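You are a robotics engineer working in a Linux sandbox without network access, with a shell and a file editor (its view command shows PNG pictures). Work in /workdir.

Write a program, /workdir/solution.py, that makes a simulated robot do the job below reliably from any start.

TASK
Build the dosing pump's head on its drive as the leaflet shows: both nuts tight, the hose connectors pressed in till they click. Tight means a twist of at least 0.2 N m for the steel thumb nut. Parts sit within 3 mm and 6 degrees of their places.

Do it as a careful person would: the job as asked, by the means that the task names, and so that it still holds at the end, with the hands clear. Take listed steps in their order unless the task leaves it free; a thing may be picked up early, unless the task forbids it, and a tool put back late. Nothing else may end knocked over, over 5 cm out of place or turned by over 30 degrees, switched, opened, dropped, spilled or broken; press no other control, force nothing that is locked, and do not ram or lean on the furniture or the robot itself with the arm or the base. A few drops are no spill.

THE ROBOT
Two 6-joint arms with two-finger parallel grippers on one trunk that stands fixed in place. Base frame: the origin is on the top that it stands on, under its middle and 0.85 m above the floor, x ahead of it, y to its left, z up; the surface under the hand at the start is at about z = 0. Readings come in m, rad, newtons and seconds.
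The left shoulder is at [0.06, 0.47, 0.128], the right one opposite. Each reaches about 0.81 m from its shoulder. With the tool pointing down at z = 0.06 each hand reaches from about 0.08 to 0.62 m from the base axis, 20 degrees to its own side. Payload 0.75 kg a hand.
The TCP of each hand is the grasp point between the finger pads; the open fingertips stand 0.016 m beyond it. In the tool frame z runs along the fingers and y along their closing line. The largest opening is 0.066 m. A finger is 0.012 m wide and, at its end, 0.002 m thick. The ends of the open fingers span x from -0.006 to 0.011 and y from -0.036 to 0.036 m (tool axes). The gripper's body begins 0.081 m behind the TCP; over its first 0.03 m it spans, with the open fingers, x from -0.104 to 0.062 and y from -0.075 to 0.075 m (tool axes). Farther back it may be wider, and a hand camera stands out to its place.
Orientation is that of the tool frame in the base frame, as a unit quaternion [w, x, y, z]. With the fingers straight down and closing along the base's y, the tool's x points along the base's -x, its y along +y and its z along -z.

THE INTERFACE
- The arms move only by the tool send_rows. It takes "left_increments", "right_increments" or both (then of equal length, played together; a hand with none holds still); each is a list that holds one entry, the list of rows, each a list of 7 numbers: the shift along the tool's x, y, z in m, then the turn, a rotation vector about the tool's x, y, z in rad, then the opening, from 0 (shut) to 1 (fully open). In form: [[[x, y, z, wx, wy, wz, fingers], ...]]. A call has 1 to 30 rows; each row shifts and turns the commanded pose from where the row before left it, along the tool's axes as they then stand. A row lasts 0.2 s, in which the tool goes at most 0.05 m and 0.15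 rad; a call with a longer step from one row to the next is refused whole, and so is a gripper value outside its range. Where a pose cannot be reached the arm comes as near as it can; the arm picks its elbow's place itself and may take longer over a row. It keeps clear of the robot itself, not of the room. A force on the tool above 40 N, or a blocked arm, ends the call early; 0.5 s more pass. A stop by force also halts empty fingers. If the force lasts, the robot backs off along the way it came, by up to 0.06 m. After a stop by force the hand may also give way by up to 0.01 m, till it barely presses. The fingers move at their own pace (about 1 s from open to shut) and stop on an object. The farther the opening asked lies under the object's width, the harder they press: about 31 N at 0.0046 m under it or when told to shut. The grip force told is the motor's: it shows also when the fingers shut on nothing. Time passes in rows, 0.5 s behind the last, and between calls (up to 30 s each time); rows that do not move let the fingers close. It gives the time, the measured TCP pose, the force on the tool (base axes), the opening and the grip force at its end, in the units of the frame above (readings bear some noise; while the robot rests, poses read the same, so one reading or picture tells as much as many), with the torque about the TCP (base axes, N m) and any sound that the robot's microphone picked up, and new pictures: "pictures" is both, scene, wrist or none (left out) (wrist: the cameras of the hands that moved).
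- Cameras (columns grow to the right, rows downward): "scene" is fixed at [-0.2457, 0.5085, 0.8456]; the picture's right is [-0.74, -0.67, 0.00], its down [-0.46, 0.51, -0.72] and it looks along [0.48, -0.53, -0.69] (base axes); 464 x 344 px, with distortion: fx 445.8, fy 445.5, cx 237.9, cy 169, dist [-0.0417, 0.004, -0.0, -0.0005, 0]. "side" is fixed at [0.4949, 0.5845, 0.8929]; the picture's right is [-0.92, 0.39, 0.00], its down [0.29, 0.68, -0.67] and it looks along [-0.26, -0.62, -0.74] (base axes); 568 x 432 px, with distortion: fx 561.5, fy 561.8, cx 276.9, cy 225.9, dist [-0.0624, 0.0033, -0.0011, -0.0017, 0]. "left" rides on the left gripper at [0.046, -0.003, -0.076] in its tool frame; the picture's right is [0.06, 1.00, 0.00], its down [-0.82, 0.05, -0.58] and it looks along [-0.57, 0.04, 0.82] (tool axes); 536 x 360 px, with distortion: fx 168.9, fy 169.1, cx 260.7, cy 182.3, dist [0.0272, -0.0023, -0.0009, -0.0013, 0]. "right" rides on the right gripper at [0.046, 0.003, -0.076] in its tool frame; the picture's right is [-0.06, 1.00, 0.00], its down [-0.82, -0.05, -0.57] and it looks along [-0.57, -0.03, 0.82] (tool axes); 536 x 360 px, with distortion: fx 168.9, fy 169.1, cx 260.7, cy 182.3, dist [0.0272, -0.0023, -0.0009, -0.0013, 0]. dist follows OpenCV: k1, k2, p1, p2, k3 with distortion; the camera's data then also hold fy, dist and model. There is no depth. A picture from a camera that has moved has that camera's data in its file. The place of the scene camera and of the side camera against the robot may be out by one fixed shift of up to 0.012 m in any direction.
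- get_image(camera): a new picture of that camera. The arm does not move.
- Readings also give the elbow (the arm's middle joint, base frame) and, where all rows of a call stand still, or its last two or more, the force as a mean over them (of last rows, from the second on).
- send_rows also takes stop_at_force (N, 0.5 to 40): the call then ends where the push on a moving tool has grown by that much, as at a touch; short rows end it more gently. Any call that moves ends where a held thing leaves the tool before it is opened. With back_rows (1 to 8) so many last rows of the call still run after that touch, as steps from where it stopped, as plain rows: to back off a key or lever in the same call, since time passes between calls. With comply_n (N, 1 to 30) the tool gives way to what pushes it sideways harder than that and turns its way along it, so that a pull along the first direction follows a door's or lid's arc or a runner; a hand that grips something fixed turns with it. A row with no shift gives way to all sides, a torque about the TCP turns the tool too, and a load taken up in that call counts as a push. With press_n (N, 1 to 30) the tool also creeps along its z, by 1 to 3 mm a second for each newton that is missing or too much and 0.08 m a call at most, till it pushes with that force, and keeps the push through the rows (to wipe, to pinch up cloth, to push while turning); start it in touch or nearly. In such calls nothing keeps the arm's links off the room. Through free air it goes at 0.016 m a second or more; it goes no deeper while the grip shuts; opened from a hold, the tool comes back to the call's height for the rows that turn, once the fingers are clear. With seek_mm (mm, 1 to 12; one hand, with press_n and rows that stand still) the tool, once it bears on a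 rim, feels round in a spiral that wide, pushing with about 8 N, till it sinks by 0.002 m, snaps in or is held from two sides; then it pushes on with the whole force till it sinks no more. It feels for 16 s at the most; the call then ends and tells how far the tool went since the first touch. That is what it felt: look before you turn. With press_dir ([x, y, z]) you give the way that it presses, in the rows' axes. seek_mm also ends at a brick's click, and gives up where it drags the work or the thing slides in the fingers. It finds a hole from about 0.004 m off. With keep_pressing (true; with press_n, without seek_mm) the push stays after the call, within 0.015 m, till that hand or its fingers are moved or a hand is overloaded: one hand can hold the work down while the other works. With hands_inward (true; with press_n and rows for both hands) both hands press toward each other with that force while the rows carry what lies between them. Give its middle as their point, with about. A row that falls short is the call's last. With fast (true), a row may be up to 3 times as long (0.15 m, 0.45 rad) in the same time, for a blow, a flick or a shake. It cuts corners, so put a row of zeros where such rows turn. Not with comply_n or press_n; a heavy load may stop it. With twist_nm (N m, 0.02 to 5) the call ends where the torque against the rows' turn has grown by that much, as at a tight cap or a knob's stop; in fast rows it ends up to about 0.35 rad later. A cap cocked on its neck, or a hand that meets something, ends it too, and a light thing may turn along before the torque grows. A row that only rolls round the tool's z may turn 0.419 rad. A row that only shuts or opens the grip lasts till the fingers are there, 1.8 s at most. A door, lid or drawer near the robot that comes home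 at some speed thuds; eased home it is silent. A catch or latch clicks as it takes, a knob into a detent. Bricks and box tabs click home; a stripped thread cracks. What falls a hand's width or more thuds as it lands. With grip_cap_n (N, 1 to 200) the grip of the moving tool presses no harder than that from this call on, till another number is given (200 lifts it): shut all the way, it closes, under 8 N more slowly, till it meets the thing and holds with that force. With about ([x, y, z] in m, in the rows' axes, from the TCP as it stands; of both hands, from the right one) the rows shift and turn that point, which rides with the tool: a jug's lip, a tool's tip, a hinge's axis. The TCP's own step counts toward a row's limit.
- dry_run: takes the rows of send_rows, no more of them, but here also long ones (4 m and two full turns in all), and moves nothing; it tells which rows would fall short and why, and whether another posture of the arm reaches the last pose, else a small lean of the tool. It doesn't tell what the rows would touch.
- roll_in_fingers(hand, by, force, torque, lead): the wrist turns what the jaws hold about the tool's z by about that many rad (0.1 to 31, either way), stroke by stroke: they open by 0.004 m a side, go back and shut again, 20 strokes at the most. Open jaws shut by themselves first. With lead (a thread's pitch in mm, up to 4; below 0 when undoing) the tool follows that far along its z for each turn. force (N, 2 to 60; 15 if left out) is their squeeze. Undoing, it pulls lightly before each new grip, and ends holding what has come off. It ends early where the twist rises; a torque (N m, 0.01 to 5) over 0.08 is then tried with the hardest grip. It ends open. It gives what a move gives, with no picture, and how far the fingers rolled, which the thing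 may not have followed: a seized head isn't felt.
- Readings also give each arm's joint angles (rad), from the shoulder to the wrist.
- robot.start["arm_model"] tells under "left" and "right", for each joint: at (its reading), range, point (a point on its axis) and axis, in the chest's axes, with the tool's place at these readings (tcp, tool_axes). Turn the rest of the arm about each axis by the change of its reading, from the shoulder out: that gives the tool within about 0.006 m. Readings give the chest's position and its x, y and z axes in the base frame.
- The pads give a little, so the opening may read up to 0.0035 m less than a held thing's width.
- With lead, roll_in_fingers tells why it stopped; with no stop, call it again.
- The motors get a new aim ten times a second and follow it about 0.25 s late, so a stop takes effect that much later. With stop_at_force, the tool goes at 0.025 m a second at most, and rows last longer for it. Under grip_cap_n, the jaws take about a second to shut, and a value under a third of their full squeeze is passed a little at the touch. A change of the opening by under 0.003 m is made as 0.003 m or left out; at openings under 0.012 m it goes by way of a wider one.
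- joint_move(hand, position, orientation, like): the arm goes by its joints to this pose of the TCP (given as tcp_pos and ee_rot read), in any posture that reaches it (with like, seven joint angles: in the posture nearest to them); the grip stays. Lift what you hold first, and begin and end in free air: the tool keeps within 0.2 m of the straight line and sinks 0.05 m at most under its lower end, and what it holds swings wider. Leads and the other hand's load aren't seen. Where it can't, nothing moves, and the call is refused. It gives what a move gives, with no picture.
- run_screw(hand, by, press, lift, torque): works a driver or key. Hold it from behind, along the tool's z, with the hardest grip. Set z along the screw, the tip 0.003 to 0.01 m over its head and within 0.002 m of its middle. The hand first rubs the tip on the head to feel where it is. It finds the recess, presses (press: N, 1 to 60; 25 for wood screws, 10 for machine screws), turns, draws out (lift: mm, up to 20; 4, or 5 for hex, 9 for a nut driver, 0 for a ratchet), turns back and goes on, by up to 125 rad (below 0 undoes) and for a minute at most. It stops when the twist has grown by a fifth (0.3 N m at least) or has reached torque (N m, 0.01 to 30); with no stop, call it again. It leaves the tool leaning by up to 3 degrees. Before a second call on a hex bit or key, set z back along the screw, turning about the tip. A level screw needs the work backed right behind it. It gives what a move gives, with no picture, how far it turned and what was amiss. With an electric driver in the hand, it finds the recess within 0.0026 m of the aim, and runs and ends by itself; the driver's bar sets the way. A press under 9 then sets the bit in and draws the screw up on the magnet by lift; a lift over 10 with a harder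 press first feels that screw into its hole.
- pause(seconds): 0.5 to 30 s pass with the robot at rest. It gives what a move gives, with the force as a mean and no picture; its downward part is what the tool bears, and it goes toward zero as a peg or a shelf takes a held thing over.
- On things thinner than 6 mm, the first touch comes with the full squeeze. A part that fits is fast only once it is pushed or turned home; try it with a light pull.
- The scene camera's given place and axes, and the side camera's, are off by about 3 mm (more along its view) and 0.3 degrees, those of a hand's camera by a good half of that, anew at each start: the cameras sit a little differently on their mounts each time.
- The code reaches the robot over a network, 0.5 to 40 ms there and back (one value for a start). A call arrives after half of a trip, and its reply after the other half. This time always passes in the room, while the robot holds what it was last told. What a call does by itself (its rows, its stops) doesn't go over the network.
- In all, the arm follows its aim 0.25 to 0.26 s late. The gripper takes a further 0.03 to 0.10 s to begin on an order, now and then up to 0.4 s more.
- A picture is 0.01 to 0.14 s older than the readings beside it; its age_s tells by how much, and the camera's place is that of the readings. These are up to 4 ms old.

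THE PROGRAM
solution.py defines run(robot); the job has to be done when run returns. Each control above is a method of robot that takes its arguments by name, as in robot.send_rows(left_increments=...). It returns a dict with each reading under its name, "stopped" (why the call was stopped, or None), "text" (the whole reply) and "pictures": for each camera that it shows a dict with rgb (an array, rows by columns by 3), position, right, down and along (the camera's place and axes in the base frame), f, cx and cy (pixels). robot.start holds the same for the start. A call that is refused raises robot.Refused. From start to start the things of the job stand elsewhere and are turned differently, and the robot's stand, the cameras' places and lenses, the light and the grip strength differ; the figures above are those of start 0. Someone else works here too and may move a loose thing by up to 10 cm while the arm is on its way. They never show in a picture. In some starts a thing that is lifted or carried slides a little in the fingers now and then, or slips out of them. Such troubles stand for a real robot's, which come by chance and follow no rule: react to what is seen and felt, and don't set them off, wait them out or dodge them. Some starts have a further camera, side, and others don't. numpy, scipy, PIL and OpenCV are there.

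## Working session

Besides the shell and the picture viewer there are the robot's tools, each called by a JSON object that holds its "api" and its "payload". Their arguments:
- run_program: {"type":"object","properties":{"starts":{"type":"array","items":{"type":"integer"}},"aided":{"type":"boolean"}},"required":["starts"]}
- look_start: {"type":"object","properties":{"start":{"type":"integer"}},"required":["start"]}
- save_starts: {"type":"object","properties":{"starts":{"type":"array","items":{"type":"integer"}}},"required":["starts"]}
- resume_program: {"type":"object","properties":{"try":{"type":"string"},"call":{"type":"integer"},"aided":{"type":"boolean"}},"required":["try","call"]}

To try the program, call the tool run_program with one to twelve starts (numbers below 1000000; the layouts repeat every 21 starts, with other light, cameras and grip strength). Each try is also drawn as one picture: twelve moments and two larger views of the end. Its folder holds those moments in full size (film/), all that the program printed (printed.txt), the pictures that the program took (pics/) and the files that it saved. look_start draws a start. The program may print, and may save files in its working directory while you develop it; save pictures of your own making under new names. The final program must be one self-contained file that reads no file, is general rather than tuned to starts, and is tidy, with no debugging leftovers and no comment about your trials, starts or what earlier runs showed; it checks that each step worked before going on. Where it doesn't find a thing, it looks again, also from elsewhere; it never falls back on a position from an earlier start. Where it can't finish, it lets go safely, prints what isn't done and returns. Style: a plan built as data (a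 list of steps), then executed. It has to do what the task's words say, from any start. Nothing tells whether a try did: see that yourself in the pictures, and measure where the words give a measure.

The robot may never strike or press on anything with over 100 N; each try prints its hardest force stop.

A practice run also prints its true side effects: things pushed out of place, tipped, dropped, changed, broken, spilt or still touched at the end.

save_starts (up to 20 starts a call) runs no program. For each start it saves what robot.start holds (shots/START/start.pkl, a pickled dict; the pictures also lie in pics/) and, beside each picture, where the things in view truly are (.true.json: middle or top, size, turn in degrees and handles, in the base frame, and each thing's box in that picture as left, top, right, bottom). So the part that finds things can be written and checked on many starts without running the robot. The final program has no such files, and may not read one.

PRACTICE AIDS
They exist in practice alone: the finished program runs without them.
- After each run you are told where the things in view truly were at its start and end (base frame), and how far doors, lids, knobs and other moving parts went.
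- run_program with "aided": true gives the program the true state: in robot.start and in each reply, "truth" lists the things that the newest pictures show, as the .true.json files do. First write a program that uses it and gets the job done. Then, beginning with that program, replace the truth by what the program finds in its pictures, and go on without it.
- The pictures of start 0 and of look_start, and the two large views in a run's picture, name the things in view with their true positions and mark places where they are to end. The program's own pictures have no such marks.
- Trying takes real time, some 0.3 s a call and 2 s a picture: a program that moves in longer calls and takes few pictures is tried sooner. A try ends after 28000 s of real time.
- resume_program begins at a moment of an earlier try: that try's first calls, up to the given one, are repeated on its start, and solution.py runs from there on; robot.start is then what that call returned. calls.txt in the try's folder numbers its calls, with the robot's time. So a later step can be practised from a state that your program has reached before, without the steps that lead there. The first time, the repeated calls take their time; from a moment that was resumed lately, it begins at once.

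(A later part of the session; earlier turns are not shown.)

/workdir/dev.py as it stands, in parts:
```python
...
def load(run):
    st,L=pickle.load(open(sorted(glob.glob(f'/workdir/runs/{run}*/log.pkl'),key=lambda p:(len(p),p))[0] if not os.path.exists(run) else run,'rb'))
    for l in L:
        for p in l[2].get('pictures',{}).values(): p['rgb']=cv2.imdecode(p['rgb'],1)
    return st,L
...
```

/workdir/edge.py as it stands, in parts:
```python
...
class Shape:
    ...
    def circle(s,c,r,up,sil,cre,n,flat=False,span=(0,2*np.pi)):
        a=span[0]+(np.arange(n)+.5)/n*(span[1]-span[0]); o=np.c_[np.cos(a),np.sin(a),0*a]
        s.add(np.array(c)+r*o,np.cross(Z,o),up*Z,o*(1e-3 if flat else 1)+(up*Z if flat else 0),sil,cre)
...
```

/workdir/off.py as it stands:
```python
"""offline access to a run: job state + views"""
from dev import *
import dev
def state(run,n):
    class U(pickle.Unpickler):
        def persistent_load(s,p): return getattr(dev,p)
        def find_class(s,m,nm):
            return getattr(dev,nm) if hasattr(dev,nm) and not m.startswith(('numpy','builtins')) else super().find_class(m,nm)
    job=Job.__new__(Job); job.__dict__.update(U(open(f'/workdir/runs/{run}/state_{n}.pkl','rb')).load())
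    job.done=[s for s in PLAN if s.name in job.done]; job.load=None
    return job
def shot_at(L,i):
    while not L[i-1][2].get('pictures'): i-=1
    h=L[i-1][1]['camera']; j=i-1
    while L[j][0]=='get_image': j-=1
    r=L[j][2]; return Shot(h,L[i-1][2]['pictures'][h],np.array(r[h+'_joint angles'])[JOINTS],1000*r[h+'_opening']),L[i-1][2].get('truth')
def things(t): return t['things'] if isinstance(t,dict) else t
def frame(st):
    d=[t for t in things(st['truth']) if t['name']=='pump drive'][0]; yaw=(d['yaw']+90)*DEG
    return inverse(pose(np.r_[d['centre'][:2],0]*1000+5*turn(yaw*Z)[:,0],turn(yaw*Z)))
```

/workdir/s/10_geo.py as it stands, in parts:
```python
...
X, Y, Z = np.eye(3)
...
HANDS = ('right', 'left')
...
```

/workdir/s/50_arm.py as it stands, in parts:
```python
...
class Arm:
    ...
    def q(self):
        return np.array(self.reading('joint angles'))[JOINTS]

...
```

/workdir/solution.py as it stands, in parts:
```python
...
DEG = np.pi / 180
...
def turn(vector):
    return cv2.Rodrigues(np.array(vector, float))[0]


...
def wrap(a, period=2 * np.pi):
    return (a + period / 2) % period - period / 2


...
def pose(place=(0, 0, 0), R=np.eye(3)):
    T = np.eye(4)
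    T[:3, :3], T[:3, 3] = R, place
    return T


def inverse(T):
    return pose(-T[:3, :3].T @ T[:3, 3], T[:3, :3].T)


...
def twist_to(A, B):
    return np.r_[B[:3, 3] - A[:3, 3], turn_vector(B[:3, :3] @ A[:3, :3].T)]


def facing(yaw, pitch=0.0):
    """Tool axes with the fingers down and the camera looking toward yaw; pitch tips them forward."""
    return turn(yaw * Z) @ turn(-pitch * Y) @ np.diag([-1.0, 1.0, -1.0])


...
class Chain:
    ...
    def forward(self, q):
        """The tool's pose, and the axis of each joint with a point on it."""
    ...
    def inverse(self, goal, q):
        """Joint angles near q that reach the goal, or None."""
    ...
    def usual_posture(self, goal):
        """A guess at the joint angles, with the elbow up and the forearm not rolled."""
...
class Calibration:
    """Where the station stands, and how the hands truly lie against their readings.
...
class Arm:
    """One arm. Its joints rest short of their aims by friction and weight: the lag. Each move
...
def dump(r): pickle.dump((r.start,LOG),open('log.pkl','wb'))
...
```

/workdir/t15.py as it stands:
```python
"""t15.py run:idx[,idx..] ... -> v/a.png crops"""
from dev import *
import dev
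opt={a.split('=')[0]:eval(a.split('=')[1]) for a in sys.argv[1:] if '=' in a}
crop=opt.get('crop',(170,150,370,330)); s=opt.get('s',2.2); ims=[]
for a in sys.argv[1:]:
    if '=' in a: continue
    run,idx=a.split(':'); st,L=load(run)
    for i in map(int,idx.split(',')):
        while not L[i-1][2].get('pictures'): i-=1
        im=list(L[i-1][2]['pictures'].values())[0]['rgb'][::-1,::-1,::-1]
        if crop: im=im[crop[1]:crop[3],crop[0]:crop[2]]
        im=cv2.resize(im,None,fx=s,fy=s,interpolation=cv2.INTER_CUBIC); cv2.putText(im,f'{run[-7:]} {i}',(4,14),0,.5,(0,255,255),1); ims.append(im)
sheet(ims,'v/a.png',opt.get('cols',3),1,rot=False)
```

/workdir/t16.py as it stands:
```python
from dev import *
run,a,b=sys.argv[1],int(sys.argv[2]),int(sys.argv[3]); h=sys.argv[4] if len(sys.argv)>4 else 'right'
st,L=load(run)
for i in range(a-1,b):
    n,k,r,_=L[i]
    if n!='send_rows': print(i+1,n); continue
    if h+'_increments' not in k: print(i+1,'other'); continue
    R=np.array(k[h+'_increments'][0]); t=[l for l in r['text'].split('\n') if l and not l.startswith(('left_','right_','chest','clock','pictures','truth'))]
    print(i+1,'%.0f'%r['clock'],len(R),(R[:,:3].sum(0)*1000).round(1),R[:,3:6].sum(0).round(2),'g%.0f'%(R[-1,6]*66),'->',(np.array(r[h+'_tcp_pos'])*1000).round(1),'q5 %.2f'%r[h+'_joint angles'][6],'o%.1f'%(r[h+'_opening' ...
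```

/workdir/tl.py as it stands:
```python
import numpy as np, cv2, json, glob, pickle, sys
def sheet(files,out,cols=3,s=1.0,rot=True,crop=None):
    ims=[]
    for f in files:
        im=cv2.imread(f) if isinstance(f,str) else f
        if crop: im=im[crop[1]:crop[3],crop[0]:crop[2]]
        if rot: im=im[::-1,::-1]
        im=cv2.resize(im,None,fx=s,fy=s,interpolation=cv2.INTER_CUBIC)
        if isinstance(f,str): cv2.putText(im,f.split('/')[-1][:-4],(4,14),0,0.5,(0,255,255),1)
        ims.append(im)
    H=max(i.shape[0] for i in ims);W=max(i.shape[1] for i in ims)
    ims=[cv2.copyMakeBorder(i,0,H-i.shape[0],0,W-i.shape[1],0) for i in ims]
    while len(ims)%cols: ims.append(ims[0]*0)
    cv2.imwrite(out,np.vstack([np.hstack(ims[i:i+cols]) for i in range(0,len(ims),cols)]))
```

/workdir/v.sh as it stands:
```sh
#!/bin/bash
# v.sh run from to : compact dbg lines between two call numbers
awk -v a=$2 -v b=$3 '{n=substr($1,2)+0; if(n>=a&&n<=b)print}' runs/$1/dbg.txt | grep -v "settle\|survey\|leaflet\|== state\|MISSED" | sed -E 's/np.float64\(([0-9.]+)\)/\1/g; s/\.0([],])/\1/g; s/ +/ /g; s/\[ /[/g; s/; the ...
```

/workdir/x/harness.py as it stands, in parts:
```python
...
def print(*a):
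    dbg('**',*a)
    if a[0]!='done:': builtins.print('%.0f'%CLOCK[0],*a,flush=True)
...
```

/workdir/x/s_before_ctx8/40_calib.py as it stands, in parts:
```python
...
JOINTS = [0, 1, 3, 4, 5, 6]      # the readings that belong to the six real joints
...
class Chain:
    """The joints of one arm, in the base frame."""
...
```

```bash
cd /workdir && ./v.sh 026_start42 187 197 200; python3 t16.py 026_start42 188 199; ./v.sh 026_start47 207 217 200; python3 t16.py 026_start47 213 218;  python3 t15.py 026_start42:189,193,196 026_start47:209,213,216 "crop=None" s=0.85
```

```text
[187 213] on seat disc 0.81/87@101.0 0.80/88@101.3 0.32/104@105.5 0.22/106@111.4 [0.4 0.2 101. ] 0.11
[187 213] rotor h0.74/128 -2.12
[187 213] ** done: disc on the pins
[187 213] == route cassette on the studs [34.9 200.4 8. ] [('right', 5.2, [0, 0, 70], 35)]
[189 216] refit 1.0 0.86/154 [-0.3 0. 0.2] [-0.2 -0.3 0. ]
[191 218] refit 1.0 0.62/128 [0.1 -0.2 0.2] [-0.1 0.1 0.2]
[191 218] grip miss [1.2 1.3 2.2] [0.2 0.2 0.1] TRUE-est [0.3 -0.2 0. ] tilt 0/0
[193 219] refit 1.0 0.72/123 [0.1 -0.4 0.1] [-0. 0.1 0.1]
[193 219] grip miss [0.3 -0. -0.2] [0.3 0. 0.1] TRUE-est [0.2 0.2 -0.1] tilt 0/0
[194 220] gripped 11.7 33.2
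[196 222] load 1.0 fit 0.70/114 [0.5 0.4 0. ] [0. -0.1 -0. ] at [34.9 197.7 32. ] TRUE-est [0.1 -0.9 -0.4] tilt 1/1
[197 223] !! stops so far: 1, the hardest at 40 N | stopped in row 5 (right hand): the force on the tool passed its limit at 40 N (the readings are from after the 
[197 223] ** setback: the right arm was stopped (stopped in row 5 (right hand): the force on the tool passed its limit at 40 N (the readings are from after the stop)
188 216 14 [-116.2   -8.8  108.9] [-0.25 -0.5  -0.81] g24 -> [411.4  85.3  95.7] q5 -0.80 o24.2 F [-6.7, -7.5, 0.9] T [-0.26, 0.05, 0.08] right joints allow a turn about the tool's z of: [3.84, -2.2
189 get_image
190 218 5 [ 1.2  5.7 33.3] [-0.    0.02 -0.01] g24 -> [408.2 101.8  67.7] q5 -0.76 o24.2 F [-10.8, -15.2, -1.1] T [0.17, -0.06, -0.08] right joints allow a turn about the tool's z of: [3.84, -2.2
191 get_image
192 219 3 [-0.6 -4.3 -2.4] [-0.   -0.01  0.01] g24 -> [409.2 103.2  70. ] q5 -0.76 o24.2 F [-12.4, -15.3, -0.6] T [0.24, -0.09, -0.1] right joints allow a turn about the tool's z of: [3.665, -2.
193 get_image
194 220 1 [0. 0. 0.] [0. 0. 0.] g0 -> [409.9 103.7  70.1] q5 -0.76 o11.7 F [4.0, 6.2, 5.0] T [-0.38, 0.07, 0.17] right joints allow a turn about the tool's z of: [3.665, -2.
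195 222 4 [-16.4   1.3 -24.6] [ 0.    0.01 -0.01] g0 -> [409.9 102.1  93.9] q5 -0.72 o11.7 F [-13.5, -16.2, -3.8] T [0.25, -0.15, -0.08] right joints allow a turn about the tool's z of: [3.665, -2.
196 get_image
197 223 12 [  98.    41.2 -199.8] [ 0.   -0.01  0.01] g0 -> [400.7  93.1  96.3] q5 -0.73 o11.7 F [5.8, 5.6, 0.4] T [-0.08, 0.04, 0.09] right joints allow a turn about the tool's z of: [3.665, -2.
198 225 4 [-22.5   1.7 -32.9] [ 0.01 -0.02 -0.01] g0 -> [401.6  94.2 136.2] q5 -0.67 o11.7 F [-11.2, -13.9, -4.4] T [0.21, -0.14, -0.06] right joints allow a turn about the tool's z of: [3.665, -2.
199 get_image
[207 239] on seat disc 0.85/86@101.4 0.85/87@101.6 0.84/87@102.5 0.20/103@112.0 [0.2 0.1 101.6] 0.02
[207 239] rotor h0.78/121 2.94
[207 239] ** done: disc on the pins
[207 239] == route cassette on the studs [64. 201.1 8.1] [('right', 5.1, [0, 0, 70], 35)]
[209 242] refit 0.65 0.82/157 [-1.4 1.8 0.8] [0.3 -0. -0.1]
[211 244] refit 0.43 0.57/129 [0.2 -1. 0.3] [-0.3 0.1 0.4]
[211 244] grip miss [3. 2.1 4.2] [0.6 0. 0.3] TRUE-est [1.2 -0.1 -0.7] tilt 0/0
[213 245] refit 0.55 0.75/122 [0.4 -0.7 -0.8] [-0.2 -0. -0. ]
[213 245] grip miss [-1.3 -0.3 0.7] [-0.3 -0.2 -0.1] TRUE-est [0.9 0.5 0.1] tilt 0/0
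[214 246] gripped 11.5 33.1
[216 247] load 0.9 fit 0.73/119 [0.7 0.4 0.1] [0.1 -0.2 0. ] at [63.7 198.3 30.2] TRUE-est [0.4 0.2 -1.7] tilt 1/1
[217 249] !! stops so far: 1, the hardest at 40 N | stopped in row 3 (right hand): the force on the tool passed its limit at 40 N (the readings are from after the 
[217 249] ** setback: the right arm was stopped (stopped in row 3 (right hand): the force on the tool passed its limit at 40 N (the readings are from after the stop)
213 get_image
214 246 1 [0. 0. 0.] [0. 0. 0.] g0 -> [425.8 102.9  73. ] q5 -0.46 o11.5 F [-6.9, -7.4, 1.3] T [-0.11, -0.05, -0.03] right joints allow a turn about the tool's z of: [3.491, -2.
215 247 4 [-32.5   1.1 -42. ] [ 0.01 -0.03 -0.01] g0 -> [425.5 100.9  94. ] q5 -0.43 o11.5 F [1.9, 2.5, -9.1] T [0.21, -0.17, -0.06] right joints allow a turn about the tool's z of: [3.491, -2.
216 get_image
217 249 11 [ 101.7   34.9 -183.7] [-0.17  0.01 -0.22] g0 -> [420.6  95.9  99.4] q5 -0.44 o11.5 F [-0.7, -0.4, -0.9] T [-0.21, 0.08, 0.05] right joints allow a turn about the tool's z of: [3.491, -2.
218 250 4 [-23.8   1.  -32.8] [ 0.   -0.02 -0.01] g0 -> [421.3  96.5 129.2] q5 -0.41 o11.5 F [-6.4, -7.7, -6.7] T [0.2, -0.17, -0.03] right joints allow a turn about the tool's z of: [3.316, -2.
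```

View /workdir/v/a.png

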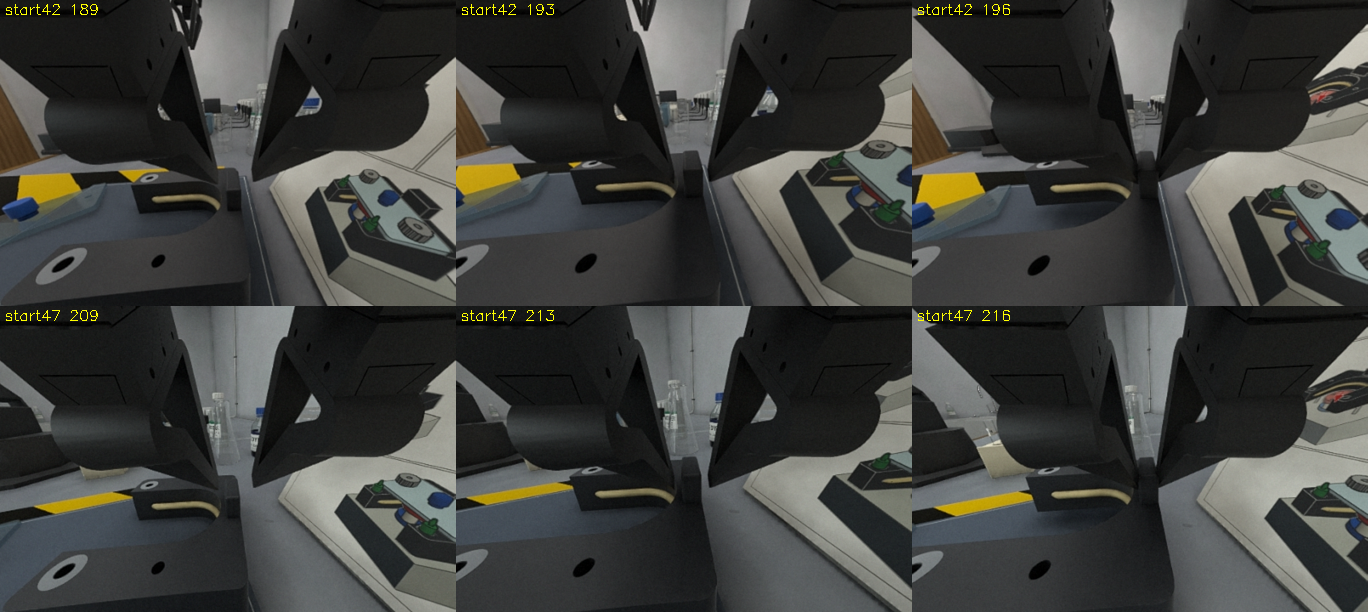

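```bash
cd /workdir && cat > /tmp/a.py <<'E'
import sys,glob,os; sys.path.insert(0,'/workdir')
from off import *
np.set_printoptions(precision=2,suppress=True,linewidth=200)
rows=[]
for d in sorted(glob.glob('runs/026_*')):
    run=os.path.basename(d); st,L=load(run); last={h:st for h in HANDS}
    for i,(n,k,r,_) in enumerate(L):
        if n!='send_rows': continue
        h='right' if 'right_increments' in k else 'left'
        R=np.array(k[h+'_increments'][0]); q0=np.array(last[h][h+'_joint angles'])[JOINTS]; q=np.array(r[h+'_joint angles'])[JOINTS]
        last[h]=r
        F=np.array(r[h+'_force'])
        stop=bool(r['stopped']) and 'force' in r['stopped']
        rows.append((q0[2],q[2],np.linalg.norm(F[:2]),np.linalg.norm(R[:,:3],axis=1).max()*1000,stop,q0[4],q[4]))
        if stop: print(run,i+1,h,'q0',q0,'q',q,r['stopped'][:20],np.linalg.norm(R[:,:3],axis=1)*1000)
        if 'out of reach' in r['text']: print(run,i+1,h,'REACH q0',q0,'q',q,np.array(r[h+'_tcp_pos'])*1000,[l for l in r['text'].split('\n') if 'reach' in l])
rows=np.array(rows); np.save('/tmp/rows.npy',rows)
for a,b in zip((0,.45,.55,.65,.75,.9,1.1,1.4),(.45,.55,.65,.75,.9,1.1,1.4,3)):
    m=(rows[:,1]>a)&(rows[:,1]<=b); 
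    m2=(rows[:,0]>a)&(rows[:,0]<=b)&(rows[:,3]>30)
    if m.any(): print(a,b,m.sum(),'Fxy',np.percentile(rows[m,2],[50,90,100]),'fast starts',m2.sum(),'stops',rows[m2,4].sum())
E
python3 /tmp/a.py
```

```text
026_start42 197 right q0 [ 0.91  0.96  0.58  0.42  1.15 -0.72] q [ 0.91  0.95  0.58  0.42  1.22 -0.73] stopped in row 5 (ri [26.4  26.4  32.31 32.23 35.79 37.43 37.66 37.64 37.96 19.    3.6   1.2 ]
026_start42 242 right q0 [ 0.91  0.97  0.57  0.42  1.15 -0.72] q [ 0.91  0.95  0.57  0.41  1.23 -0.72] stopped in row 5 (ri [26.21 26.21 32.34 32.27 38.36 37.9  38.13 38.1  38.44 18.99  3.6   1.2 ]
026_start42 289 right q0 [ 0.95  0.95  0.61  0.42  1.13 -0.73] q [ 0.95  0.94  0.6   0.41  1.2  -0.73] stopped in row 3 (ri [31.12 32.25 32.18 41.15 39.89 40.02 40.07 40.31 19.03  3.6   1.2 ]
026_start42 342 right q0 [ 0.95  0.94  0.62  0.43  1.12 -0.73] q [ 0.95  0.92  0.64  0.43  1.17 -0.74] stopped in row 4 (ri [30.69 32.25 32.18 38.77 39.91 40.03 40.08 40.32 19.01  3.6   1.2 ]
026_start45 569 right REACH q0 [ 1.03  0.53  0.98 -0.02  1.6   2.68] q [ 0.77 -0.58  2.89  1.92  0.36  0.89] [ 202.8 -239.9  101.5] ["right hand out of reach, approached as far as the arm can: row 30 (row 30: the arm would meet the robot's body; short by 0.03 m and 0.122 rad)"]
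026_start45 603 right REACH q0 [ 0.84 -0.35  2.09  0.21  1.75  0.49] q [ 0.75 -0.4   2.83  1.76  0.35  0.9 ] [ 208.6 -239.4   65.6] ["right hand out of reach, approached as far as the arm can: row 18 (row 18: the arm would meet the robot's body; short by 0.009 m and 0.052 rad)"]
026_start45 637 right REACH q0 [ 0.68 -0.47  2.19  0.36  1.64  0.92] q [ 0.77 -0.41  2.79  1.44  0.34  1.23] [ 207.1 -237.9   67.8] ["right hand out of reach, approached as far as the arm can: row 13 (row 13: the arm would meet the robot's body; short by 0.008 m and 0.052 rad)"]
026_start45 671 right REACH q0 [ 0.75 -0.4   2.13  0.29  1.71  0.7 ] q [ 0.75 -0.39  2.83  1.79  0.35  0.89] [ 207.3 -239.2   64.8] ["right hand out of reach, approached as far as the arm can: row 16 (row 16: the arm would meet the robot's body; short by 0.009 m and 0.052 rad)"]
026_start47 217 right q0 [ 0.94  0.88  0.74  0.27  0.95 -0.43] q [ 0.94  0.87  0.74  0.27  0.99 -0.44] stopped in row 3 (ri [33.41 35.79 35.71 35.62 41.8  40.99 41.13 41.25 18.99  3.62  1.21]
026_start47 268 right q0 [ 0.94  0.9   0.69  0.27  0.99 -0.43] q [ 0.94  0.89  0.69  0.27  1.04 -0.43] stopped in row 4 (ri [31.09 32.06 31.99 37.77 36.36 36.55 36.51 36.75 18.97  3.62  1.21]
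026_start47 313 right q0 [ 0.94  0.9   0.7   0.27  0.97 -0.44] q [ 0.94  0.88  0.71  0.27  1.05 -0.45] stopped in row 4 (ri [30.   32.04 31.97 38.03 36.7  36.86 36.84 37.06 18.97  3.62  1.21]
026_start49 398 right REACH q0 [0.87 0.22 1.43 0.03 1.49 1.61] q [ 0.03 -0.58  2.68  0.04  1.06  0.38] [ 201.5 -459.2   60.4] ["right hand out of reach, approached as far as the arm can: row 11 (row 11: the arm would meet the robot's body; short by 0.008 m and 0.0 rad)"]
026_start49 432 right REACH q0 [ 0.61 -0.44  2.16  0.39  1.71  0.99] q [ 0.12 -0.57  2.62  0.1   1.16  0.46] [ 197.5 -435.8   74.4] ["right hand out of reach, approached as far as the arm can: row 5 (row 5: the arm would meet the robot's body; short by 0.019 m and 0.035 rad)"]
026_start49 466 right REACH q0 [ 0.69 -0.37  2.1   0.32  1.77  0.76] q [ 0.1  -0.55  2.63  0.07  1.14  0.41] [ 199.4 -442.4   70.6] ["right hand out of reach, approached as far as the arm can: row 5 (row 5: the arm would meet the robot's body; short by 0.013 m and 0.035 rad)"]
026_start51 57 right q0 [ 0.95  0.41  1.32 -0.02  1.43  0.13] q [ 0.79  0.07  2.01 -0.04  1.07  0.52] stopped in row 8 (ri [32.12 29.9  31.56 33.2  34.77 31.09 12.8   4.28]
026_start51 91 right q0 [ 0.82 -0.32  2.06  0.17  1.81  0.52] q [ 0.81  0.12  1.93 -0.29  1.17 -1.17] stopped in row 16 (r [22.64 18.65 18.09 17.8  17.34 16.98 16.58 16.21 15.82 15.47 15.08 14.78 14.38 14.15 13.72  8.16  4.06  1.35]
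026_start51 127 right q0 [ 0.79  0.11  2.02 -0.03  1.05  0.02] q [ 0.79  0.11  2.03 -0.03  1.03  0.04] stopped in row 3 (ri [15.27 11.    6.61  3.29  1.1 ]
026_start51 163 right q0 [ 0.8   0.11  2.01 -0.04  1.06  0.03] q [ 0.8   0.11  2.02 -0.04  1.04  0.05] stopped in row 3 (ri [15.4  11.31  6.8   3.39  1.13]
026_start53 185 right q0 [ 0.95  0.97  0.58  0.34  1.1  -0.72] q [ 0.95  0.96  0.56  0.33  1.18 -0.72] stopped in row 4 (ri [26.64 26.64 32.36 32.28 36.17 38.05 38.32 38.32 38.67 19.11  3.61  1.2 ]
026_start53 533 right REACH q0 [ 0.07 -0.28  2.78  1.04  0.91 -2.33] q [ 0.06 -0.26  2.79  1.06  0.9  -2.35] [ 214.8 -323.5   43.1] ["right hand out of reach, approached as far as the arm can: row 2 (row 2: the arm would meet the robot's body; short by 0.003 m and 0.0 rad)"]
026_start53 586 right REACH q0 [ 0.06 -0.29  2.78  1.04  0.91 -2.32] q [ 0.05 -0.27  2.79  1.07  0.9  -2.36] [ 216.1 -324.5   44.3] ["right hand out of reach, approached as far as the arm can: row 2 (row 2: the arm would meet the robot's body; short by 0.004 m and 0.0 rad)"]
026_start53 645 right REACH q0 [ 0.06 -0.3   2.8   1.06  0.9  -2.33] q [ 0.06 -0.29  2.8   1.07  0.89 -2.34] [ 212.7 -324.1   45.5] ["right hand out of reach, approached as far as the arm can: row 2 (row 2: the arm would meet the robot's body; short by 0.003 m and 0.0 rad)"]
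0 0.45 5 Fxy [15.12 18.29 18.58] fast starts 1 stops 0.0
0.45 0.55 6 Fxy [17.65 19.53 19.7 ] fast starts 5 stops 0.0
0.55 0.65 48 Fxy [17.25 25.67 28.68] fast starts 15 stops 5.0
0.65 0.75 121 Fxy [15.06 21.25 25.08] fast starts 46 stops 3.0
0.75 0.9 208 Fxy [15.01 20.23 24.37] fast starts 94 stops 0.0
0.9 1.1 999 Fxy [ 6.26 14.34 24.41] fast starts 59 stops 0.0
1.1 1.4 808 Fxy [ 4.66 13.02 17.5 ] fast starts 165 stops 1.0
1.4 3 2631 Fxy [ 2.76  8.68 16.  ] fast starts 529 stops 0.0
```

```bash
cd /workdir && cat s/40_calib.py; cat build.py
```

```text
# ------------------------------------------------------------------ kinematics and calibration

JOINTS = [0, 1, 3, 4, 5, 6]      # the readings that belong to the six real joints
READING_NOISE = 0.9e-3
HAND_CENTRE = 120.0              # the hand's weight acts this far behind the TCP


def rotation_of(quaternion):
    w, *axis = unit(np.array(quaternion, float))
    return turn(unit(np.array(axis)) * 2 * np.arctan2(length(axis), w))


def straightened(columns):
    u, _, v = np.linalg.svd(np.array(columns, float).T)
    return u @ v


def stated_pose(picture):
    """The pose in the base frame that a picture gives for its camera."""
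    axes = straightened([picture[axis] for axis in ('right', 'down', 'along')])
    return pose(1000 * np.array(picture['position']), axes)


@dataclass
class Shot:
    """A picture from a hand's camera, with the readings that go with it."""
    hand: str
    picture: dict
    q: np.ndarray
    opening: float


class Chain:
    """The joints of one arm, in the base frame."""

    def __init__(self, start, hand):
        model, chest = start['arm_model'][hand], np.array(start['chest position'])
        self.zero = np.array(model['at'])[JOINTS]
        self.limits = np.array(model['range'])[JOINTS]
        self.points = 1000 * (np.array(model['point'])[JOINTS] + chest)
        self.axes = unit(np.array(model['axis'], float)[JOINTS])
        self.home = pose(1000 * (np.array(model['tcp']) + chest), straightened(model['tool_axes']))

    def forward(self, q):
        """The tool's pose, and the axis of each joint with a point on it."""
        R, shift, axes, points = np.eye(3), np.zeros(3), np.empty((6, 3)), np.empty((6, 3))
        for i in range(6):
            axes[i], points[i] = R @ self.axes[i], R @ self.points[i] + shift
            R = R @ turn(self.axes[i] * (q[i] - self.zero[i]))
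            shift = points[i] - R @ self.points[i]
        return pose(shift, R) @ self.home, axes, points

    def levers(self, q):
        """The lever that the hand's weight has about each joint, in m."""
        T, axes, points = self.forward(q)
        arm = T[:3, 3] - HAND_CENTRE * T[:3, 2] - points
        return (axes[:, 1] * arm[:, 0] - axes[:, 0] * arm[:, 1]) / 1000

    def inverse(self, goal, q):
        """Joint angles near q that reach the goal, or None."""
        for _ in range(14):
            T, axes, points = self.forward(q)
            miss = twist_to(T, goal)
            if length(miss[:3]) < .02 and length(miss[3:]) < 1e-4:
                return q
            step = np.linalg.solve(joint_twists(axes, points, T[:3, 3]) + 1e-9 * np.eye(6), miss)
            q = q + step / max(1, abs(step).max() / .5)
        return None

    def usual_posture(self, goal):
        """A guess at the joint angles, with the elbow up and the forearm not rolled."""
        wrist = goal[:3, 3] - 200 * goal[:3, 2]
        q = np.array([heading(wrist - self.points[0]) * np.sign(self.axes[0, 2]), 0.2, 1.5, 0.0, 1.3, 0.0])
        T, axes, _ = self.forward(q)
        R = T[:3, :3]
        q[5] = heading(R.T @ swing(goal[:3, 2], R[:, 2]) @ goal[:3, 0]) * np.sign(axes[5] @ R[:, 2])
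        return q


def joint_twists(axes, points, place):
    return np.vstack([np.cross(axes, place - points).T, axes.T])


class Calibration:
    """Where the station stands, and how the hands truly lie against their readings.

    The unknowns are the station's x, y and yaw in the base frame and, for each arm, the offsets of
    its six joints, the sag of shoulder, elbow and wrist, and the twist of its camera on its mount.
    """
    SAGGING = np.array([[0, 1, 0, 0, 0, 0], [0, 0, 1, 0, 0, 0], [0, 0, 0, 1, 1, 0]], float).T
    ARM_SPREAD = np.r_[[.02] * 3, [.03] * 2, .04, [.012] * 3, [1.5] * 3, [.004] * 3]

    def __init__(self, start):
        self.chains = {hand: Chain(start, hand) for hand in HANDS}
        self.mounts, self.sightings = {}, []
        arm = np.r_[np.zeros(6), 0, -.025, -.012, np.zeros(6)]
        self.expected = np.r_[np.zeros(3), arm, arm]
        self.deviation = np.r_[12, 12, .02, self.ARM_SPREAD, self.ARM_SPREAD]
        for hand in HANDS:
            tool = pose(1000 * np.array(start[hand + '_tcp_pos']), rotation_of(start[hand + '_ee_rot']))
            self.mounts[hand] = inverse(tool) @ stated_pose(start['pictures'][hand])
        self.values, self.covariance = self.expected.copy(), spread(self.deviation)

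    @staticmethod
    def _columns(hand):
        first = 3 + 15 * HANDS.index(hand)
        return slice(first, first + 15)

    @property
    def base(self):
        """The base frame's pose in the station frame."""
        return inverse(pose((*self.values[:2], 0), turn(self.values[2] * Z)))

    def set_station(self, place, yaw):
        self.values[:3] = self.expected[:3] = (*place[:2], yaw)

    def check_mount(self, hand, picture):
        """Corrects the camera's place on the hand by where the open fingers show in its picture."""
        view = View(picture, self.mounts[hand])
        fit = fit_shape(FINGERS, np.eye(4), [view], spread([2] * 3, [1e-5] * 3), (6, 4, 2.5, 1.5))
        if fit.score > .75:
            self.mounts[hand] = inverse(fit.T) @ view.T
            self.deviation[self._columns(hand)][9:12] = .4
        return fit.score > .75

    def mount(self, hand):
        twist = self.values[self._columns(hand)][9:]
        return self.mounts[hand] @ pose(twist[:3], turn(twist[3:]))

    def _bend(self, hand, q):
        values = self.values[self._columns(hand)]
        return values[:6] + self.chains[hand].levers(q) * (self.SAGGING @ values[6:9])

    def links(self, hand, q):
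        """The tool's true pose at readings q, and the joints' axes with a point on each."""
        T, axes, points = self.chains[hand].forward(q + self._bend(hand, q))
        base = self.base
        return base @ T, axes @ base[:3, :3].T, apply(base, points)

    def readings(self, hand, goal, near=None):
        """The joint readings at which the tool truly has the goal pose, or None."""
        chain, goal = self.chains[hand], inverse(self.base) @ goal
        q = chain.inverse(goal, chain.usual_posture(goal) if near is None else near + self._bend(hand, near))
        if q is None:
            return None
        if near is None:
            q[5] = wrap(q[5])
        return q - self._bend(hand, q - self._bend(hand, q))

    def camera(self, hand, q):
        """The camera's pose, how it depends on the unknowns, and its covariance from the readings."""
        tool, axes, points = self.links(hand, q)
        T = tool @ self.mount(hand)
        joints = joint_twists(axes, points, T[:3, 3])
        slope = np.zeros((6, len(self.values)))
        slope[:3, :2] = -self.base[:3, :2]
        slope[:, 2] = np.r_[-np.cross(Z, T[:3, 3]), -Z]
        slope[:, self._columns(hand)] = np.c_[joints, joints * self.chains[hand].levers(q) @ self.SAGGING,
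                                              np.kron(np.eye(2), T[:3, :3])]
        return T, slope, READING_NOISE ** 2 * joints @ joints.T + spread([.25] * 3, [5e-4] * 3)

    def solve(self):
        """Solves for the unknowns from all the camera poses that were measured."""
        for _ in range(3 if len(self.sightings) < 12 else 1):
            weight = np.diag(self.deviation ** -2.0)
            pull = weight @ (self.expected - self.values)
            for hand, q, T, covariance in self.sightings:
                predicted, slope, noise = self.camera(hand, q)
                miss, trust = twist_to(predicted, T), np.linalg.inv(covariance + noise)
                doubt = np.linalg.inv(covariance + noise + slope @ self.covariance @ slope.T)
                trust /= 1 + miss @ doubt @ miss / 30
                weight += slope.T @ trust @ slope
                pull += slope.T @ trust @ miss
            self.values = self.values + np.linalg.solve(weight, pull)
        self.covariance = np.linalg.inv(weight)

    def settle(self, shots, landmarks):
        """Learns one arm anew. The first fit may take the wrong edges, so each shot is tried as the first."""
        hand, outcomes = shots[0].hand, []
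        others = [sighting for sighting in self.sightings if sighting[0] != hand]
        for first in range(len(shots)):
            self.sightings, self.values = list(others), self.expected.copy()
            self.covariance = spread(self.deviation)
            self.solve()
            for shot in shots[first:] + shots[:first]:
                self.locate(shot, landmarks)
            self.sightings = list(others)
            agreement = sum(self.locate(shot, landmarks).agreement for shot in shots)
            outcomes.append((agreement, self.sightings, self.values, self.covariance))
        dbg('settle', hand, *[round(o[0]) for o in outcomes])  #D
        _, self.sightings, self.values, self.covariance = max(outcomes, key=lambda outcome: outcome[0])

    def expect(self, shot):
        """The view of a shot as the readings have it, and the covariance of its camera's pose."""
        T, slope, noise = self.camera(shot.hand, shot.q)
        view = View(shot.picture, T)
        view.tool = T @ inverse(self.mount(shot.hand))
        view.cover_fingers(view.tool, shot.opening)
        return view, noise + slope @ self.covariance @ slope.T

    def locate(self, shot, landmarks, blockers=(), loaded=False, learn=True):
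        """The view of a shot, with its camera's pose fitted to the edges of the landmarks if they show."""
        view, covariance = self.expect(shot)
        prior = 2 * covariance + loaded * spread([1.5] * 3, [.008] * 3)
        doubt = view.focal[0] * (np.sqrt(np.trace(prior[3:, 3:])) + np.sqrt(np.trace(prior[:3, :3])) / 250)
        reaches = [r for r in (13, 9, 6, 4) if r < 2.5 * doubt] + [3, 2, 1.5]
        twists = np.random.default_rng(0).multivariate_normal(np.zeros(6), 1.5 * covariance, int(doubt ** 2 / 40))
        guesses = [None] + [nudged(pose(view.eye), twist) @ pose(-view.eye) for twist in twists[:60 * (not loaded)]]
        fit = max((fit_shape(landmarks, np.eye(4), [view], prior, reaches, blockers, view.eye, guess)
                   for guess in guesses), key=lambda fit: fit.score * fit.count ** .5)
        view.score, view.doubt, view.count = fit.score, doubt, fit.count  #D
        view.agreement = fit.score * fit.count
        if fit.score > .55 and fit.count >= 20:
            view.anchor(fit.T)
            if learn:
                covariance = np.linalg.inv(fit.weight + np.linalg.inv(spread([30] * 3, [.2] * 3)))
                self.sightings.append((shot.hand, shot.q, nudged(view.T, -covariance @ fit.pull), covariance))
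                self.solve()
        return view
"""python3 build.py final | dev [NAME=value ...]"""
import glob,sys
src=''.join(open(f).read() for f in sorted(glob.glob('/workdir/s/[0-9]*.py')))
if sys.argv[1]=='final': src=''.join(l for l in src.splitlines(True) if not l.rstrip().endswith('#D'))
else: src+=open('/workdir/x/harness.py').read()+''.join(a+'\n' for a in sys.argv[2:])
compile(src,'solution.py','exec'); open('/workdir/solution.py','w').write(src); print(len(src.splitlines()),'lines')
```

```bash
cd /workdir && cat x/harness.py; grep -rn "dry_run" x/*.py src/*.py | head -5; python3 - <<'E'
import pickle,numpy as np
st=pickle.load(open('/workdir/shots/0/start.pkl','rb')) if __import__('os').path.exists('/workdir/shots/0/start.pkl') else None
m=st['arm_model']['right']
for k,v in m.items(): print(k,np.round(np.array(v,float),3).tolist())
E
grep -rh "dry\|would" runs/00[1-9]*/printed.txt 2>/dev/null | head -8 | cut -c1-400
```

```text
# ---- development harness
import pickle, time, os, sys, traceback, builtins
np.set_printoptions(precision=1, suppress=True, linewidth=200)
LOG=[]; CLOCK=[0]; OFFSET=[0]; RESUME=None; STOP=None; TRUE={}
def dbg(*a):
    with open('dbg.txt','a') as f: builtins.print('[%d %.0f]'%(len(LOG),CLOCK[0]),*[round(x,2) if isinstance(x,float) else x for x in a],file=f)
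def print(*a):
    dbg('**',*a)
    if a[0]!='done:': builtins.print('%.0f'%CLOCK[0],*a,flush=True)
def note(r):
    t=r.get('truth')
    if t: TRUE['last']=t['things'] if isinstance(t,dict) else t; TRUE.setdefault('all',[]).extend(TRUE['last'])
class Logged:
    def __init__(s,robot): s._r=robot; s.start=robot.start; s.Refused=robot.Refused; note(robot.start)
    def __getattr__(s,name):
        def call(**k):
            t=time.time(); r=getattr(s._r,name)(**k); CLOCK[0]=r.get('clock',CLOCK[0]); note(r)
            c=dict(r); c['pictures']={n:{**p,'rgb':cv2.imencode('.png',p['rgb'])[1]} for n,p in r.get('pictures',{}).items()}
            LOG.append((name,k,c,time.time()-t))
            if 'heard' in r.get('text','') or r.get('stopped'): dbg('   !!',extra(r)[:150])
            return r
        return call
def extra(r): return ' | '.join(l for l in r['text'].split('\n') if l and not l.startswith(('left_','right_','chest','clock','right joints','left joints','pictures','truth')))
KIND={'pump rotor': 'rotor', 'rotor disc': 'disc', 'pump roller': 'roller', 'steel thumb nut': 'nut', 'tube cassette': 'cassette', 'pump cover': 'cover', 'hose connector': 'connector'}
MIDDLE={'rotor':(0,0,12.4),'cassette':(-8,0,29.5),'cover':(0,0,12.8)}
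def true_frame():
    d=[t for t in TRUE['all'] if t['name']=='pump drive'][0]; yaw=(d['yaw']+90)*DEG
    return inverse(pose(np.r_[d['centre'][:2],0]*1000+5*turn(yaw*Z)[:,0],turn(yaw*Z)))
def true_of(job,part,T):
    c=[t for t in TRUE.get('last',[]) if KIND.get(t['name'])==part.kind]
    if not c: return ''
    p=apply(T,np.array(MIDDLE.get(part.kind,(0,0,0)),float)); t=min(c,key=lambda t:length(apply(true_frame(),np.array(t['centre'])*1000)-p))
    return 'TRUE-est %s tilt %d/%.0f'%((apply(true_frame(),np.array(t['centre'])*1000)-p).round(1),t['tilt'],angle(T[:3,2],Z)/DEG)
def truth(job):
    if 'all' not in TRUE: return
    seen={(t['name'],tuple(t['centre'])):t for t in TRUE['all'][-250:] if t['name'] in KIND}
    for t in seen.values():
        p=apply(true_frame(),np.array(t['centre'])*1000)
        m=[q for q in job.loose if q.kind==KIND[t['name']] and length((q.place-p)[:2])<16]
        if p[2]<70 and not m: dbg('MISSED',t['name'],p,t['tilt'])
        elif m and abs(m[0].tilt/DEG-t['tilt'])>10: dbg('TILT',t['name'],p,t['tilt'],m[0].tilt/DEG)
NAMES=('Arm','Part','Calibration','Chain','Transfer','Step','Load','Handle')
def save_state(job,name):
    robots=[(a,a.robot,a.reply) for a in job.arms.values()]
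    for a,_,r in robots: a.robot=None; a.reply={k:v for k,v in r.items() if k!='pictures'}
    d={k:v for k,v in job.__dict__.items() if k not in('robot','views')}; d['done']=[s.name for s in job.done]; d['call']=len(LOG)+OFFSET[0]
    class P(pickle.Pickler):
        def persistent_id(s,o):
            if isinstance(o,type) and o.__name__ in NAMES: return o.__name__
    with open(f'state_{name}.pkl','wb') as f: P(f).dump(d)
    for a,rb,r in robots: a.robot=rb; a.reply=r
    dbg('== state',name,'call',d['call'],'cpu',round(time.process_time()))
def load_state(job,path):
    class U(pickle.Unpickler):
        def persistent_load(s,p): return globals()[p]
    job.__dict__.update(U(open(path,'rb')).load()); OFFSET[0]=job.call
    job.done=[s for s in PLAN if s.name in job.done]
    for a in job.arms.values(): a.robot=job.robot; a.reply={**a.reply,**job.robot.start}
def dump(r): pickle.dump((r.start,LOG),open('log.pkl','wb'))
def checkpoint(job):
    save_state(job,len(job.done)); dump(job.robot)
    if STOP is not None and len(job.done)>=STOP: raise KeyboardInterrupt
_run=run
def run(robot):
    r=Logged(robot); t=time.time()
    if RESUME:
        def init(s,robot): s.robot=robot; load_state(s,RESUME)
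        Job.__init__=init; Job.set_up=lambda s:None
    try: _run(r)
    except KeyboardInterrupt: pass
    except Exception: dbg(traceback.format_exc()); traceback.print_exc(file=sys.stdout)
    finally:
        dump(r); builtins.print('sim',round(CLOCK[0]),'real',round(time.time()-t),'in calls',round(sum(l[3] for l in LOG)),'pictures',sum(l[0]=='get_image' for l in LOG),'cpu',round(time.process_time()))
src/e3.py:3:    print(robot.dry_run(right_increments=[[[0,0,-0.01,0,0,0,1]]]))
at [0.003, -0.066, 0.0, 1.732, -0.003, 1.491, 0.001]
range [[-3.054, 3.054], [-1.815, 1.222], [0.0, 0.0], [0.035, 3.107], [-3.054, 3.054], [-1.833, 2.199], [-3.054, 3.054]]
point [[0.06, -0.47, -0.048], [0.06, -0.47, 0.0], [0.06, -0.47, 0.0], [0.1, -0.47, 0.303], [0.299, -0.469, 0.284], [0.398, -0.469, 0.275], [0.397, -0.469, 0.17]]
axis [[0.0, 0.0, 1.0], [-0.003, 1.0, 0.0], [0.0, 0.0, 0.0], [-0.003, 1.0, 0.0], [0.996, 0.003, -0.094], [-0.003, 1.0, -0.003], [-0.015, -0.003, -1.0]]
slides [0.0, 0.0, 0.0, 0.0, 0.0, 0.0, 0.0]
tcp [0.395, -0.47, 0.075]
tool_axes [[-1.0, -0.001, 0.014], [-0.001, 1.0, -0.003], [-0.014, -0.003, -1.0]]
```

```bash
cd /workdir && cat > x/dry1.py <<'E'

import pickle, time
def dbg(*a): pass
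def run(robot):
    cal=Calibration(robot.start); arm=Arm(robot,'right',cal); ch=arm.chain
    rng=np.random.default_rng(int(abs(hash(robot.start['pictures']['scene']['rgb'].tobytes()))%10000)); out=[]; t0=time.time()
    q0=arm.q+arm.lag
    while len(out)<450 and time.time()-t0<400:
        r=rng.uniform(70,330); az=rng.uniform(-.1,1.5); z=rng.uniform(10,60) if rng.random()<.6 else rng.uniform(10,260)
        lean=rng.uniform(0,55)*DEG; d=rng.uniform(0,2*np.pi)
        R=turn(lean*np.array([np.cos(d),np.sin(d),0]))@facing(rng.uniform(0,2*np.pi))
        goal=pose((60+r*np.cos(az),-470+r*np.sin(az),z),R)
        q=ch.inverse(goal,ch.usual_posture(goal))
        if q is None: continue
        q[5]=wrap(q[5])
        if (q<ch.limits[:,0]+.05).any() or (q>ch.limits[:,1]-.05).any() or q[0]>1.25 or q[4]<.2 or q[2]<2.2: continue
        qs=[q0+s*(q-q0) for s in np.r_[np.linspace(0,.55,8),np.linspace(.55,1,24)[1:]]]
        Ts=[ch.forward(p)[0] for p in qs]; rows=[]
        for a,b in zip(Ts,Ts[1:]):
            t=twist_to(a,b); rows.append([*map(float,t[:3]@a[:3,:3]/1000),*map(float,t[3:]@a[:3,:3]),.4])
        try: rep=robot.dry_run(right_increments=[rows])
        except robot.Refused as e: print('refused',e); continue
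        out.append((np.array(qs),rep['text']))
        if len(out)<4: print(rep['text'][:600])
    pickle.dump(out,open('dry.pkl','wb')); print(len(out),time.time()-t0)
E
cat s/[1-5]0*.py x/dry1.py > solution.py; python3 -c "compile(open('solution.py').read(),'s','exec')"
```

```text
(no output)
```

{"api": "run_program", "payload": {"starts": [0,2]}}

```text
start 0: the program ran to its end; ended at 9 s after 450 calls; force stops 0; side effects: none; picture: runs/027_start0/film.png
truly, at the start (base frame, m): pump drive middle [0.323, -0.087, 0.067], turned -90.0 degrees; pump rotor middle [0.369, -0.229, 0.025], turned -45.0 degrees; pump roller middle [0.301, 0.029, 0.017], turned -4.0 degrees; pump roller middle [0.385, 0.016, 0.017], turned -99.0 degrees; pump roller middle [0.487, -0.305, 0.009], turned 10.0 degrees; pump roller middle [0.488, -0.27, 0.009], turned -25.0 degrees; rotor disc middle [0.391, -0.339, 0.013], turned 145.0 degrees; tube cassette middle [0.355, 0.113, 0.038], turned -90.0 degrees; pump cover middle [0.177, 0.149, 0.021], turned 30.0 degrees; steel thumb nut middle [0.199, 0.011, 0.016], turned -22.0 degrees; hose connector middle [0.274, -0.198, 0.015], turned -74.0 degrees; steel thumb nut middle [0.282, -0.273, 0.016], turned -180.0 degrees; hose connector middle [0.265, -0.463, 0.007], turned 175.0 degrees; water bottle cap middle [0.52, 0.49, 0.164], turned -85.0 degrees; small beaker middle [0.39, 0.495, 0.034], turned -120.0 degrees; lab beaker middle [0.38, 0.39, 0.048], turned -70.0 degrees
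truly, at the end (base frame, m): pump drive middle [0.323, -0.087, 0.067], turned -90.0 degrees; pump rotor middle [0.369, -0.229, 0.025], turned -45.0 degrees; pump roller middle [0.301, 0.029, 0.017], turned -4.0 degrees; pump roller middle [0.385, 0.016, 0.017], turned -99.0 degrees; pump roller middle [0.487, -0.305, 0.009], turned 10.0 degrees; pump roller middle [0.488, -0.27, 0.009], turned -25.0 degrees; rotor disc middle [0.391, -0.339, 0.013], turned 145.0 degrees; tube cassette middle [0.355, 0.113, 0.038], turned -90.0 degrees; pump cover middle [0.177, 0.149, 0.021], turned 30.0 degrees; steel thumb nut middle [0.199, 0.011, 0.016], turned -22.0 degrees; hose connector middle [0.274, -0.198, 0.015], turned -74.0 degrees; steel thumb nut middle [0.282, -0.273, 0.016], turned -180.0 degrees; hose connector middle [0.265, -0.463, 0.007], turned 175.0 degrees; water bottle cap middle [0.52, 0.49, 0.164], turned -85.0 degrees; small beaker middle [0.39, 0.495, 0.034], turned -120.0 degrees; lab beaker middle [0.38, 0.39, 0.048], turned -70.0 degrees
right hand would fall short: row 18, 19, 20, 21, 22, 23, 24, 25, 26, 27, 28, 29, 30 (row 18: the arm would meet the robot's body; short by 0.007 m and 0.035 rad; no clear posture reaches the last pose from here)
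every row is in reach
every row is in reach
450 100.22826313972473

start 2: the program ran to its end; ended at 10 s after 450 calls; force stops 0; side effects: none; picture: runs/027_start2/film.png
truly, at the start (base frame, m): pump drive middle [0.325, -0.09, 0.067], turned -90.0 degrees; pump rotor middle [0.38, -0.235, 0.025], turned -90.0 degrees; pump roller middle [0.434, -0.163, 0.017], turned -44.0 degrees; pump roller middle [0.466, -0.208, 0.009], turned -37.0 degrees; pump roller middle [0.357, -0.355, 0.017], turned -176.0 degrees; pump roller middle [0.455, -0.126, 0.009], turned 95.0 degrees; rotor disc middle [0.436, -0.344, 0.012], turned 13.0 degrees; tube cassette middle [0.336, 0.206, 0.038], turned 179.0 degrees; pump cover middle [0.193, 0.035, 0.021], turned -84.0 degrees; steel thumb nut middle [0.166, -0.309, 0.008], turned -170.0 degrees; hose connector middle [0.275, -0.382, 0.015], turned -95.0 degrees; steel thumb nut middle [0.269, -0.194, 0.016], turned -180.0 degrees; hose connector middle [0.22, -0.165, 0.015], turned -124.0 degrees; water bottle cap middle [0.52, 0.49, 0.164], turned -85.0 degrees; small beaker middle [0.39, 0.495, 0.034], turned -120.0 degrees; lab beaker middle [0.38, 0.39, 0.048], turned -70.0 degrees
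truly, at the end (base frame, m): pump drive middle [0.325, -0.09, 0.067], turned -90.0 degrees; pump rotor middle [0.38, -0.235, 0.025], turned -90.0 degrees; pump roller middle [0.434, -0.163, 0.017], turned -44.0 degrees; pump roller middle [0.466, -0.208, 0.009], turned -37.0 degrees; pump roller middle [0.357, -0.355, 0.017], turned -176.0 degrees; pump roller middle [0.455, -0.126, 0.009], turned 95.0 degrees; rotor disc middle [0.436, -0.344, 0.012], turned 13.0 degrees; tube cassette middle [0.336, 0.206, 0.038], turned 179.0 degrees; pump cover middle [0.193, 0.035, 0.021], turned -84.0 degrees; steel thumb nut middle [0.166, -0.309, 0.008], turned -170.0 degrees; hose connector middle [0.275, -0.382, 0.015], turned -95.0 degrees; steel thumb nut middle [0.269, -0.194, 0.016], turned -180.0 degrees; hose connector middle [0.22, -0.165, 0.015], turned -124.0 degrees; water bottle cap middle [0.52, 0.49, 0.164], turned -85.0 degrees; small beaker middle [0.39, 0.495, 0.034], turned -120.0 degrees; lab beaker middle [0.38, 0.39, 0.048], turned -70.0 degrees
every row is in reach
every row is in reach
every row is in reach
450 102.81459856033325
```

```bash
cd /workdir && python3 build.py dev >/dev/null; cat > t22.py <<'E'
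from dev import *
import re,collections
np.set_printoptions(precision=2,suppress=True,linewidth=200)
st=pickle.load(open('shots/0/start.pkl','rb')); ch=Chain(st,'right')
D=pickle.load(open('runs/027_start0/dry.pkl','rb'))+pickle.load(open('runs/027_start2/dry.pkl','rb'))
ok,bad,why=[],[],collections.Counter()
for qs,t in D:
    m=re.search(r'\(row (\d+): ([^;]*);',t)
    if not m: ok+=list(qs[-8:]); why[t[:40]]+=1; continue
    n=int(m[1]); why[m[2]]+=1
    if 'body' in m[2]: bad.append(qs[n]); ok+=list(qs[max(n-4,0):n-1])
print(why); ok,bad=np.array(ok),np.array(bad); pickle.dump((ok,bad),open('v/selfcol.pkl','wb'))
import matplotlib; matplotlib.use('Agg'); import matplotlib.pyplot as plt
def feat(q):
    T,ax,p=ch.forward(q); R=turn(-q[0]*Z); o=np.array([60,-470,0])
    f=lambda x:R@(x-o)
    return np.r_[f(T[:3,3]),f(T[:3,3]-90*T[:3,2]),f(p[4]),np.hypot(*T[:2,3]),np.hypot(*(T[:2,3]-90*T[:2,2])),np.hypot(*p[4][:2])]
A,B=np.array([feat(q) for q in ok]),np.array([feat(q) for q in bad])
fig,ax=plt.subplots(2,3,figsize=(15,10)); ax=ax.ravel()
for a,(x,y,n) in zip(ax,[(lambda F,Q:Q[:,1],lambda F,Q:Q[:,2],'q1 q2'),(lambda F,Q:np.hypot(F[:,0],F[:,1]),lambda F,Q:F[:,2],'tcp r z'),(lambda F,Q:np.hypot(F[:,3],F[:,4]),lambda F,Q:F[:,5],'rail r z'),(lambda F,Q:F[:,6],lambda F,Q:F[:,8],'wrist r z'),(lambda F,Q:Q[:,2],lambda F,Q:Q[:,4],'q2 q4'),(lambda F,Q:Q[:,0],lambda F,Q:F[:,9],'q0 pole')]):
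    a.plot(x(A,ok),y(A,ok),'g.',ms=2); a.plot(x(B,bad),y(B,bad),'r.',ms=4); a.set_title(n)
plt.tight_layout(); plt.savefig('v/a.png',dpi=80)
E
python3 t22.py
```

```text
Counter({'every row is in reach': 598, "the arm would meet the robot's body": 302})Traceback (most recent call last):
  File "/workdir/t22.py", line 13, in <module>
    import matplotlib; matplotlib.use('Agg'); import matplotlib.pyplot as plt
    ^^^^^^^^^^^^^^^^^
ModuleNotFoundError: No module named 'matplotlib'
```

```bash
cd /workdir && python3 - <<'E'
s=open('t22.py').read()
s=s.replace("import matplotlib; matplotlib.use('Agg'); import matplotlib.pyplot as plt\n","")
s=s[:s.index("fig,ax=")]+'''
def plot(x,y,n):
    im=np.full((380,430,3),255,np.uint8); X=np.r_[x(A,ok),x(B,bad)]; Y=np.r_[y(A,ok),y(B,bad)]
    for i,(u,v) in enumerate(zip(X,Y)): cv2.circle(im,(int(10+410*(u-X.min())/np.ptp(X)),int(370-340*(v-Y.min())/np.ptp(Y))),1 if i<len(ok) else 2,(0,160,0) if i<len(ok) else (0,0,255),-1)
    cv2.putText(im,f'{n} x {X.min():.2f}..{X.max():.2f} y {Y.min():.2f}..{Y.max():.2f}',(4,14),0,.45,(0,0,0),1); return im
ims=[plot(*a) for a in [(lambda F,Q:Q[:,1],lambda F,Q:Q[:,2],'q1 q2'),(lambda F,Q:np.hypot(F[:,0],F[:,1]),lambda F,Q:F[:,2],'tcp r z'),(lambda F,Q:np.hypot(F[:,3],F[:,4]),lambda F,Q:F[:,5],'rail r z'),(lambda F,Q:F[:,6],lambda F,Q:F[:,8],'wrist r z'),(lambda F,Q:Q[:,2],lambda F,Q:Q[:,4],'q2 q4'),(lambda F,Q:Q[:,0],lambda F,Q:F[:,9],'q0 pole')]]
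cv2.imwrite('v/a.png',np.vstack([np.hstack(ims[:3]),np.hstack(ims[3:])]))
'''
open('t22.py','w').write(s)
E
python3 t22.py
```

```text
Counter({'every row is in reach': 598, "the arm would meet the robot's body": 302})
```

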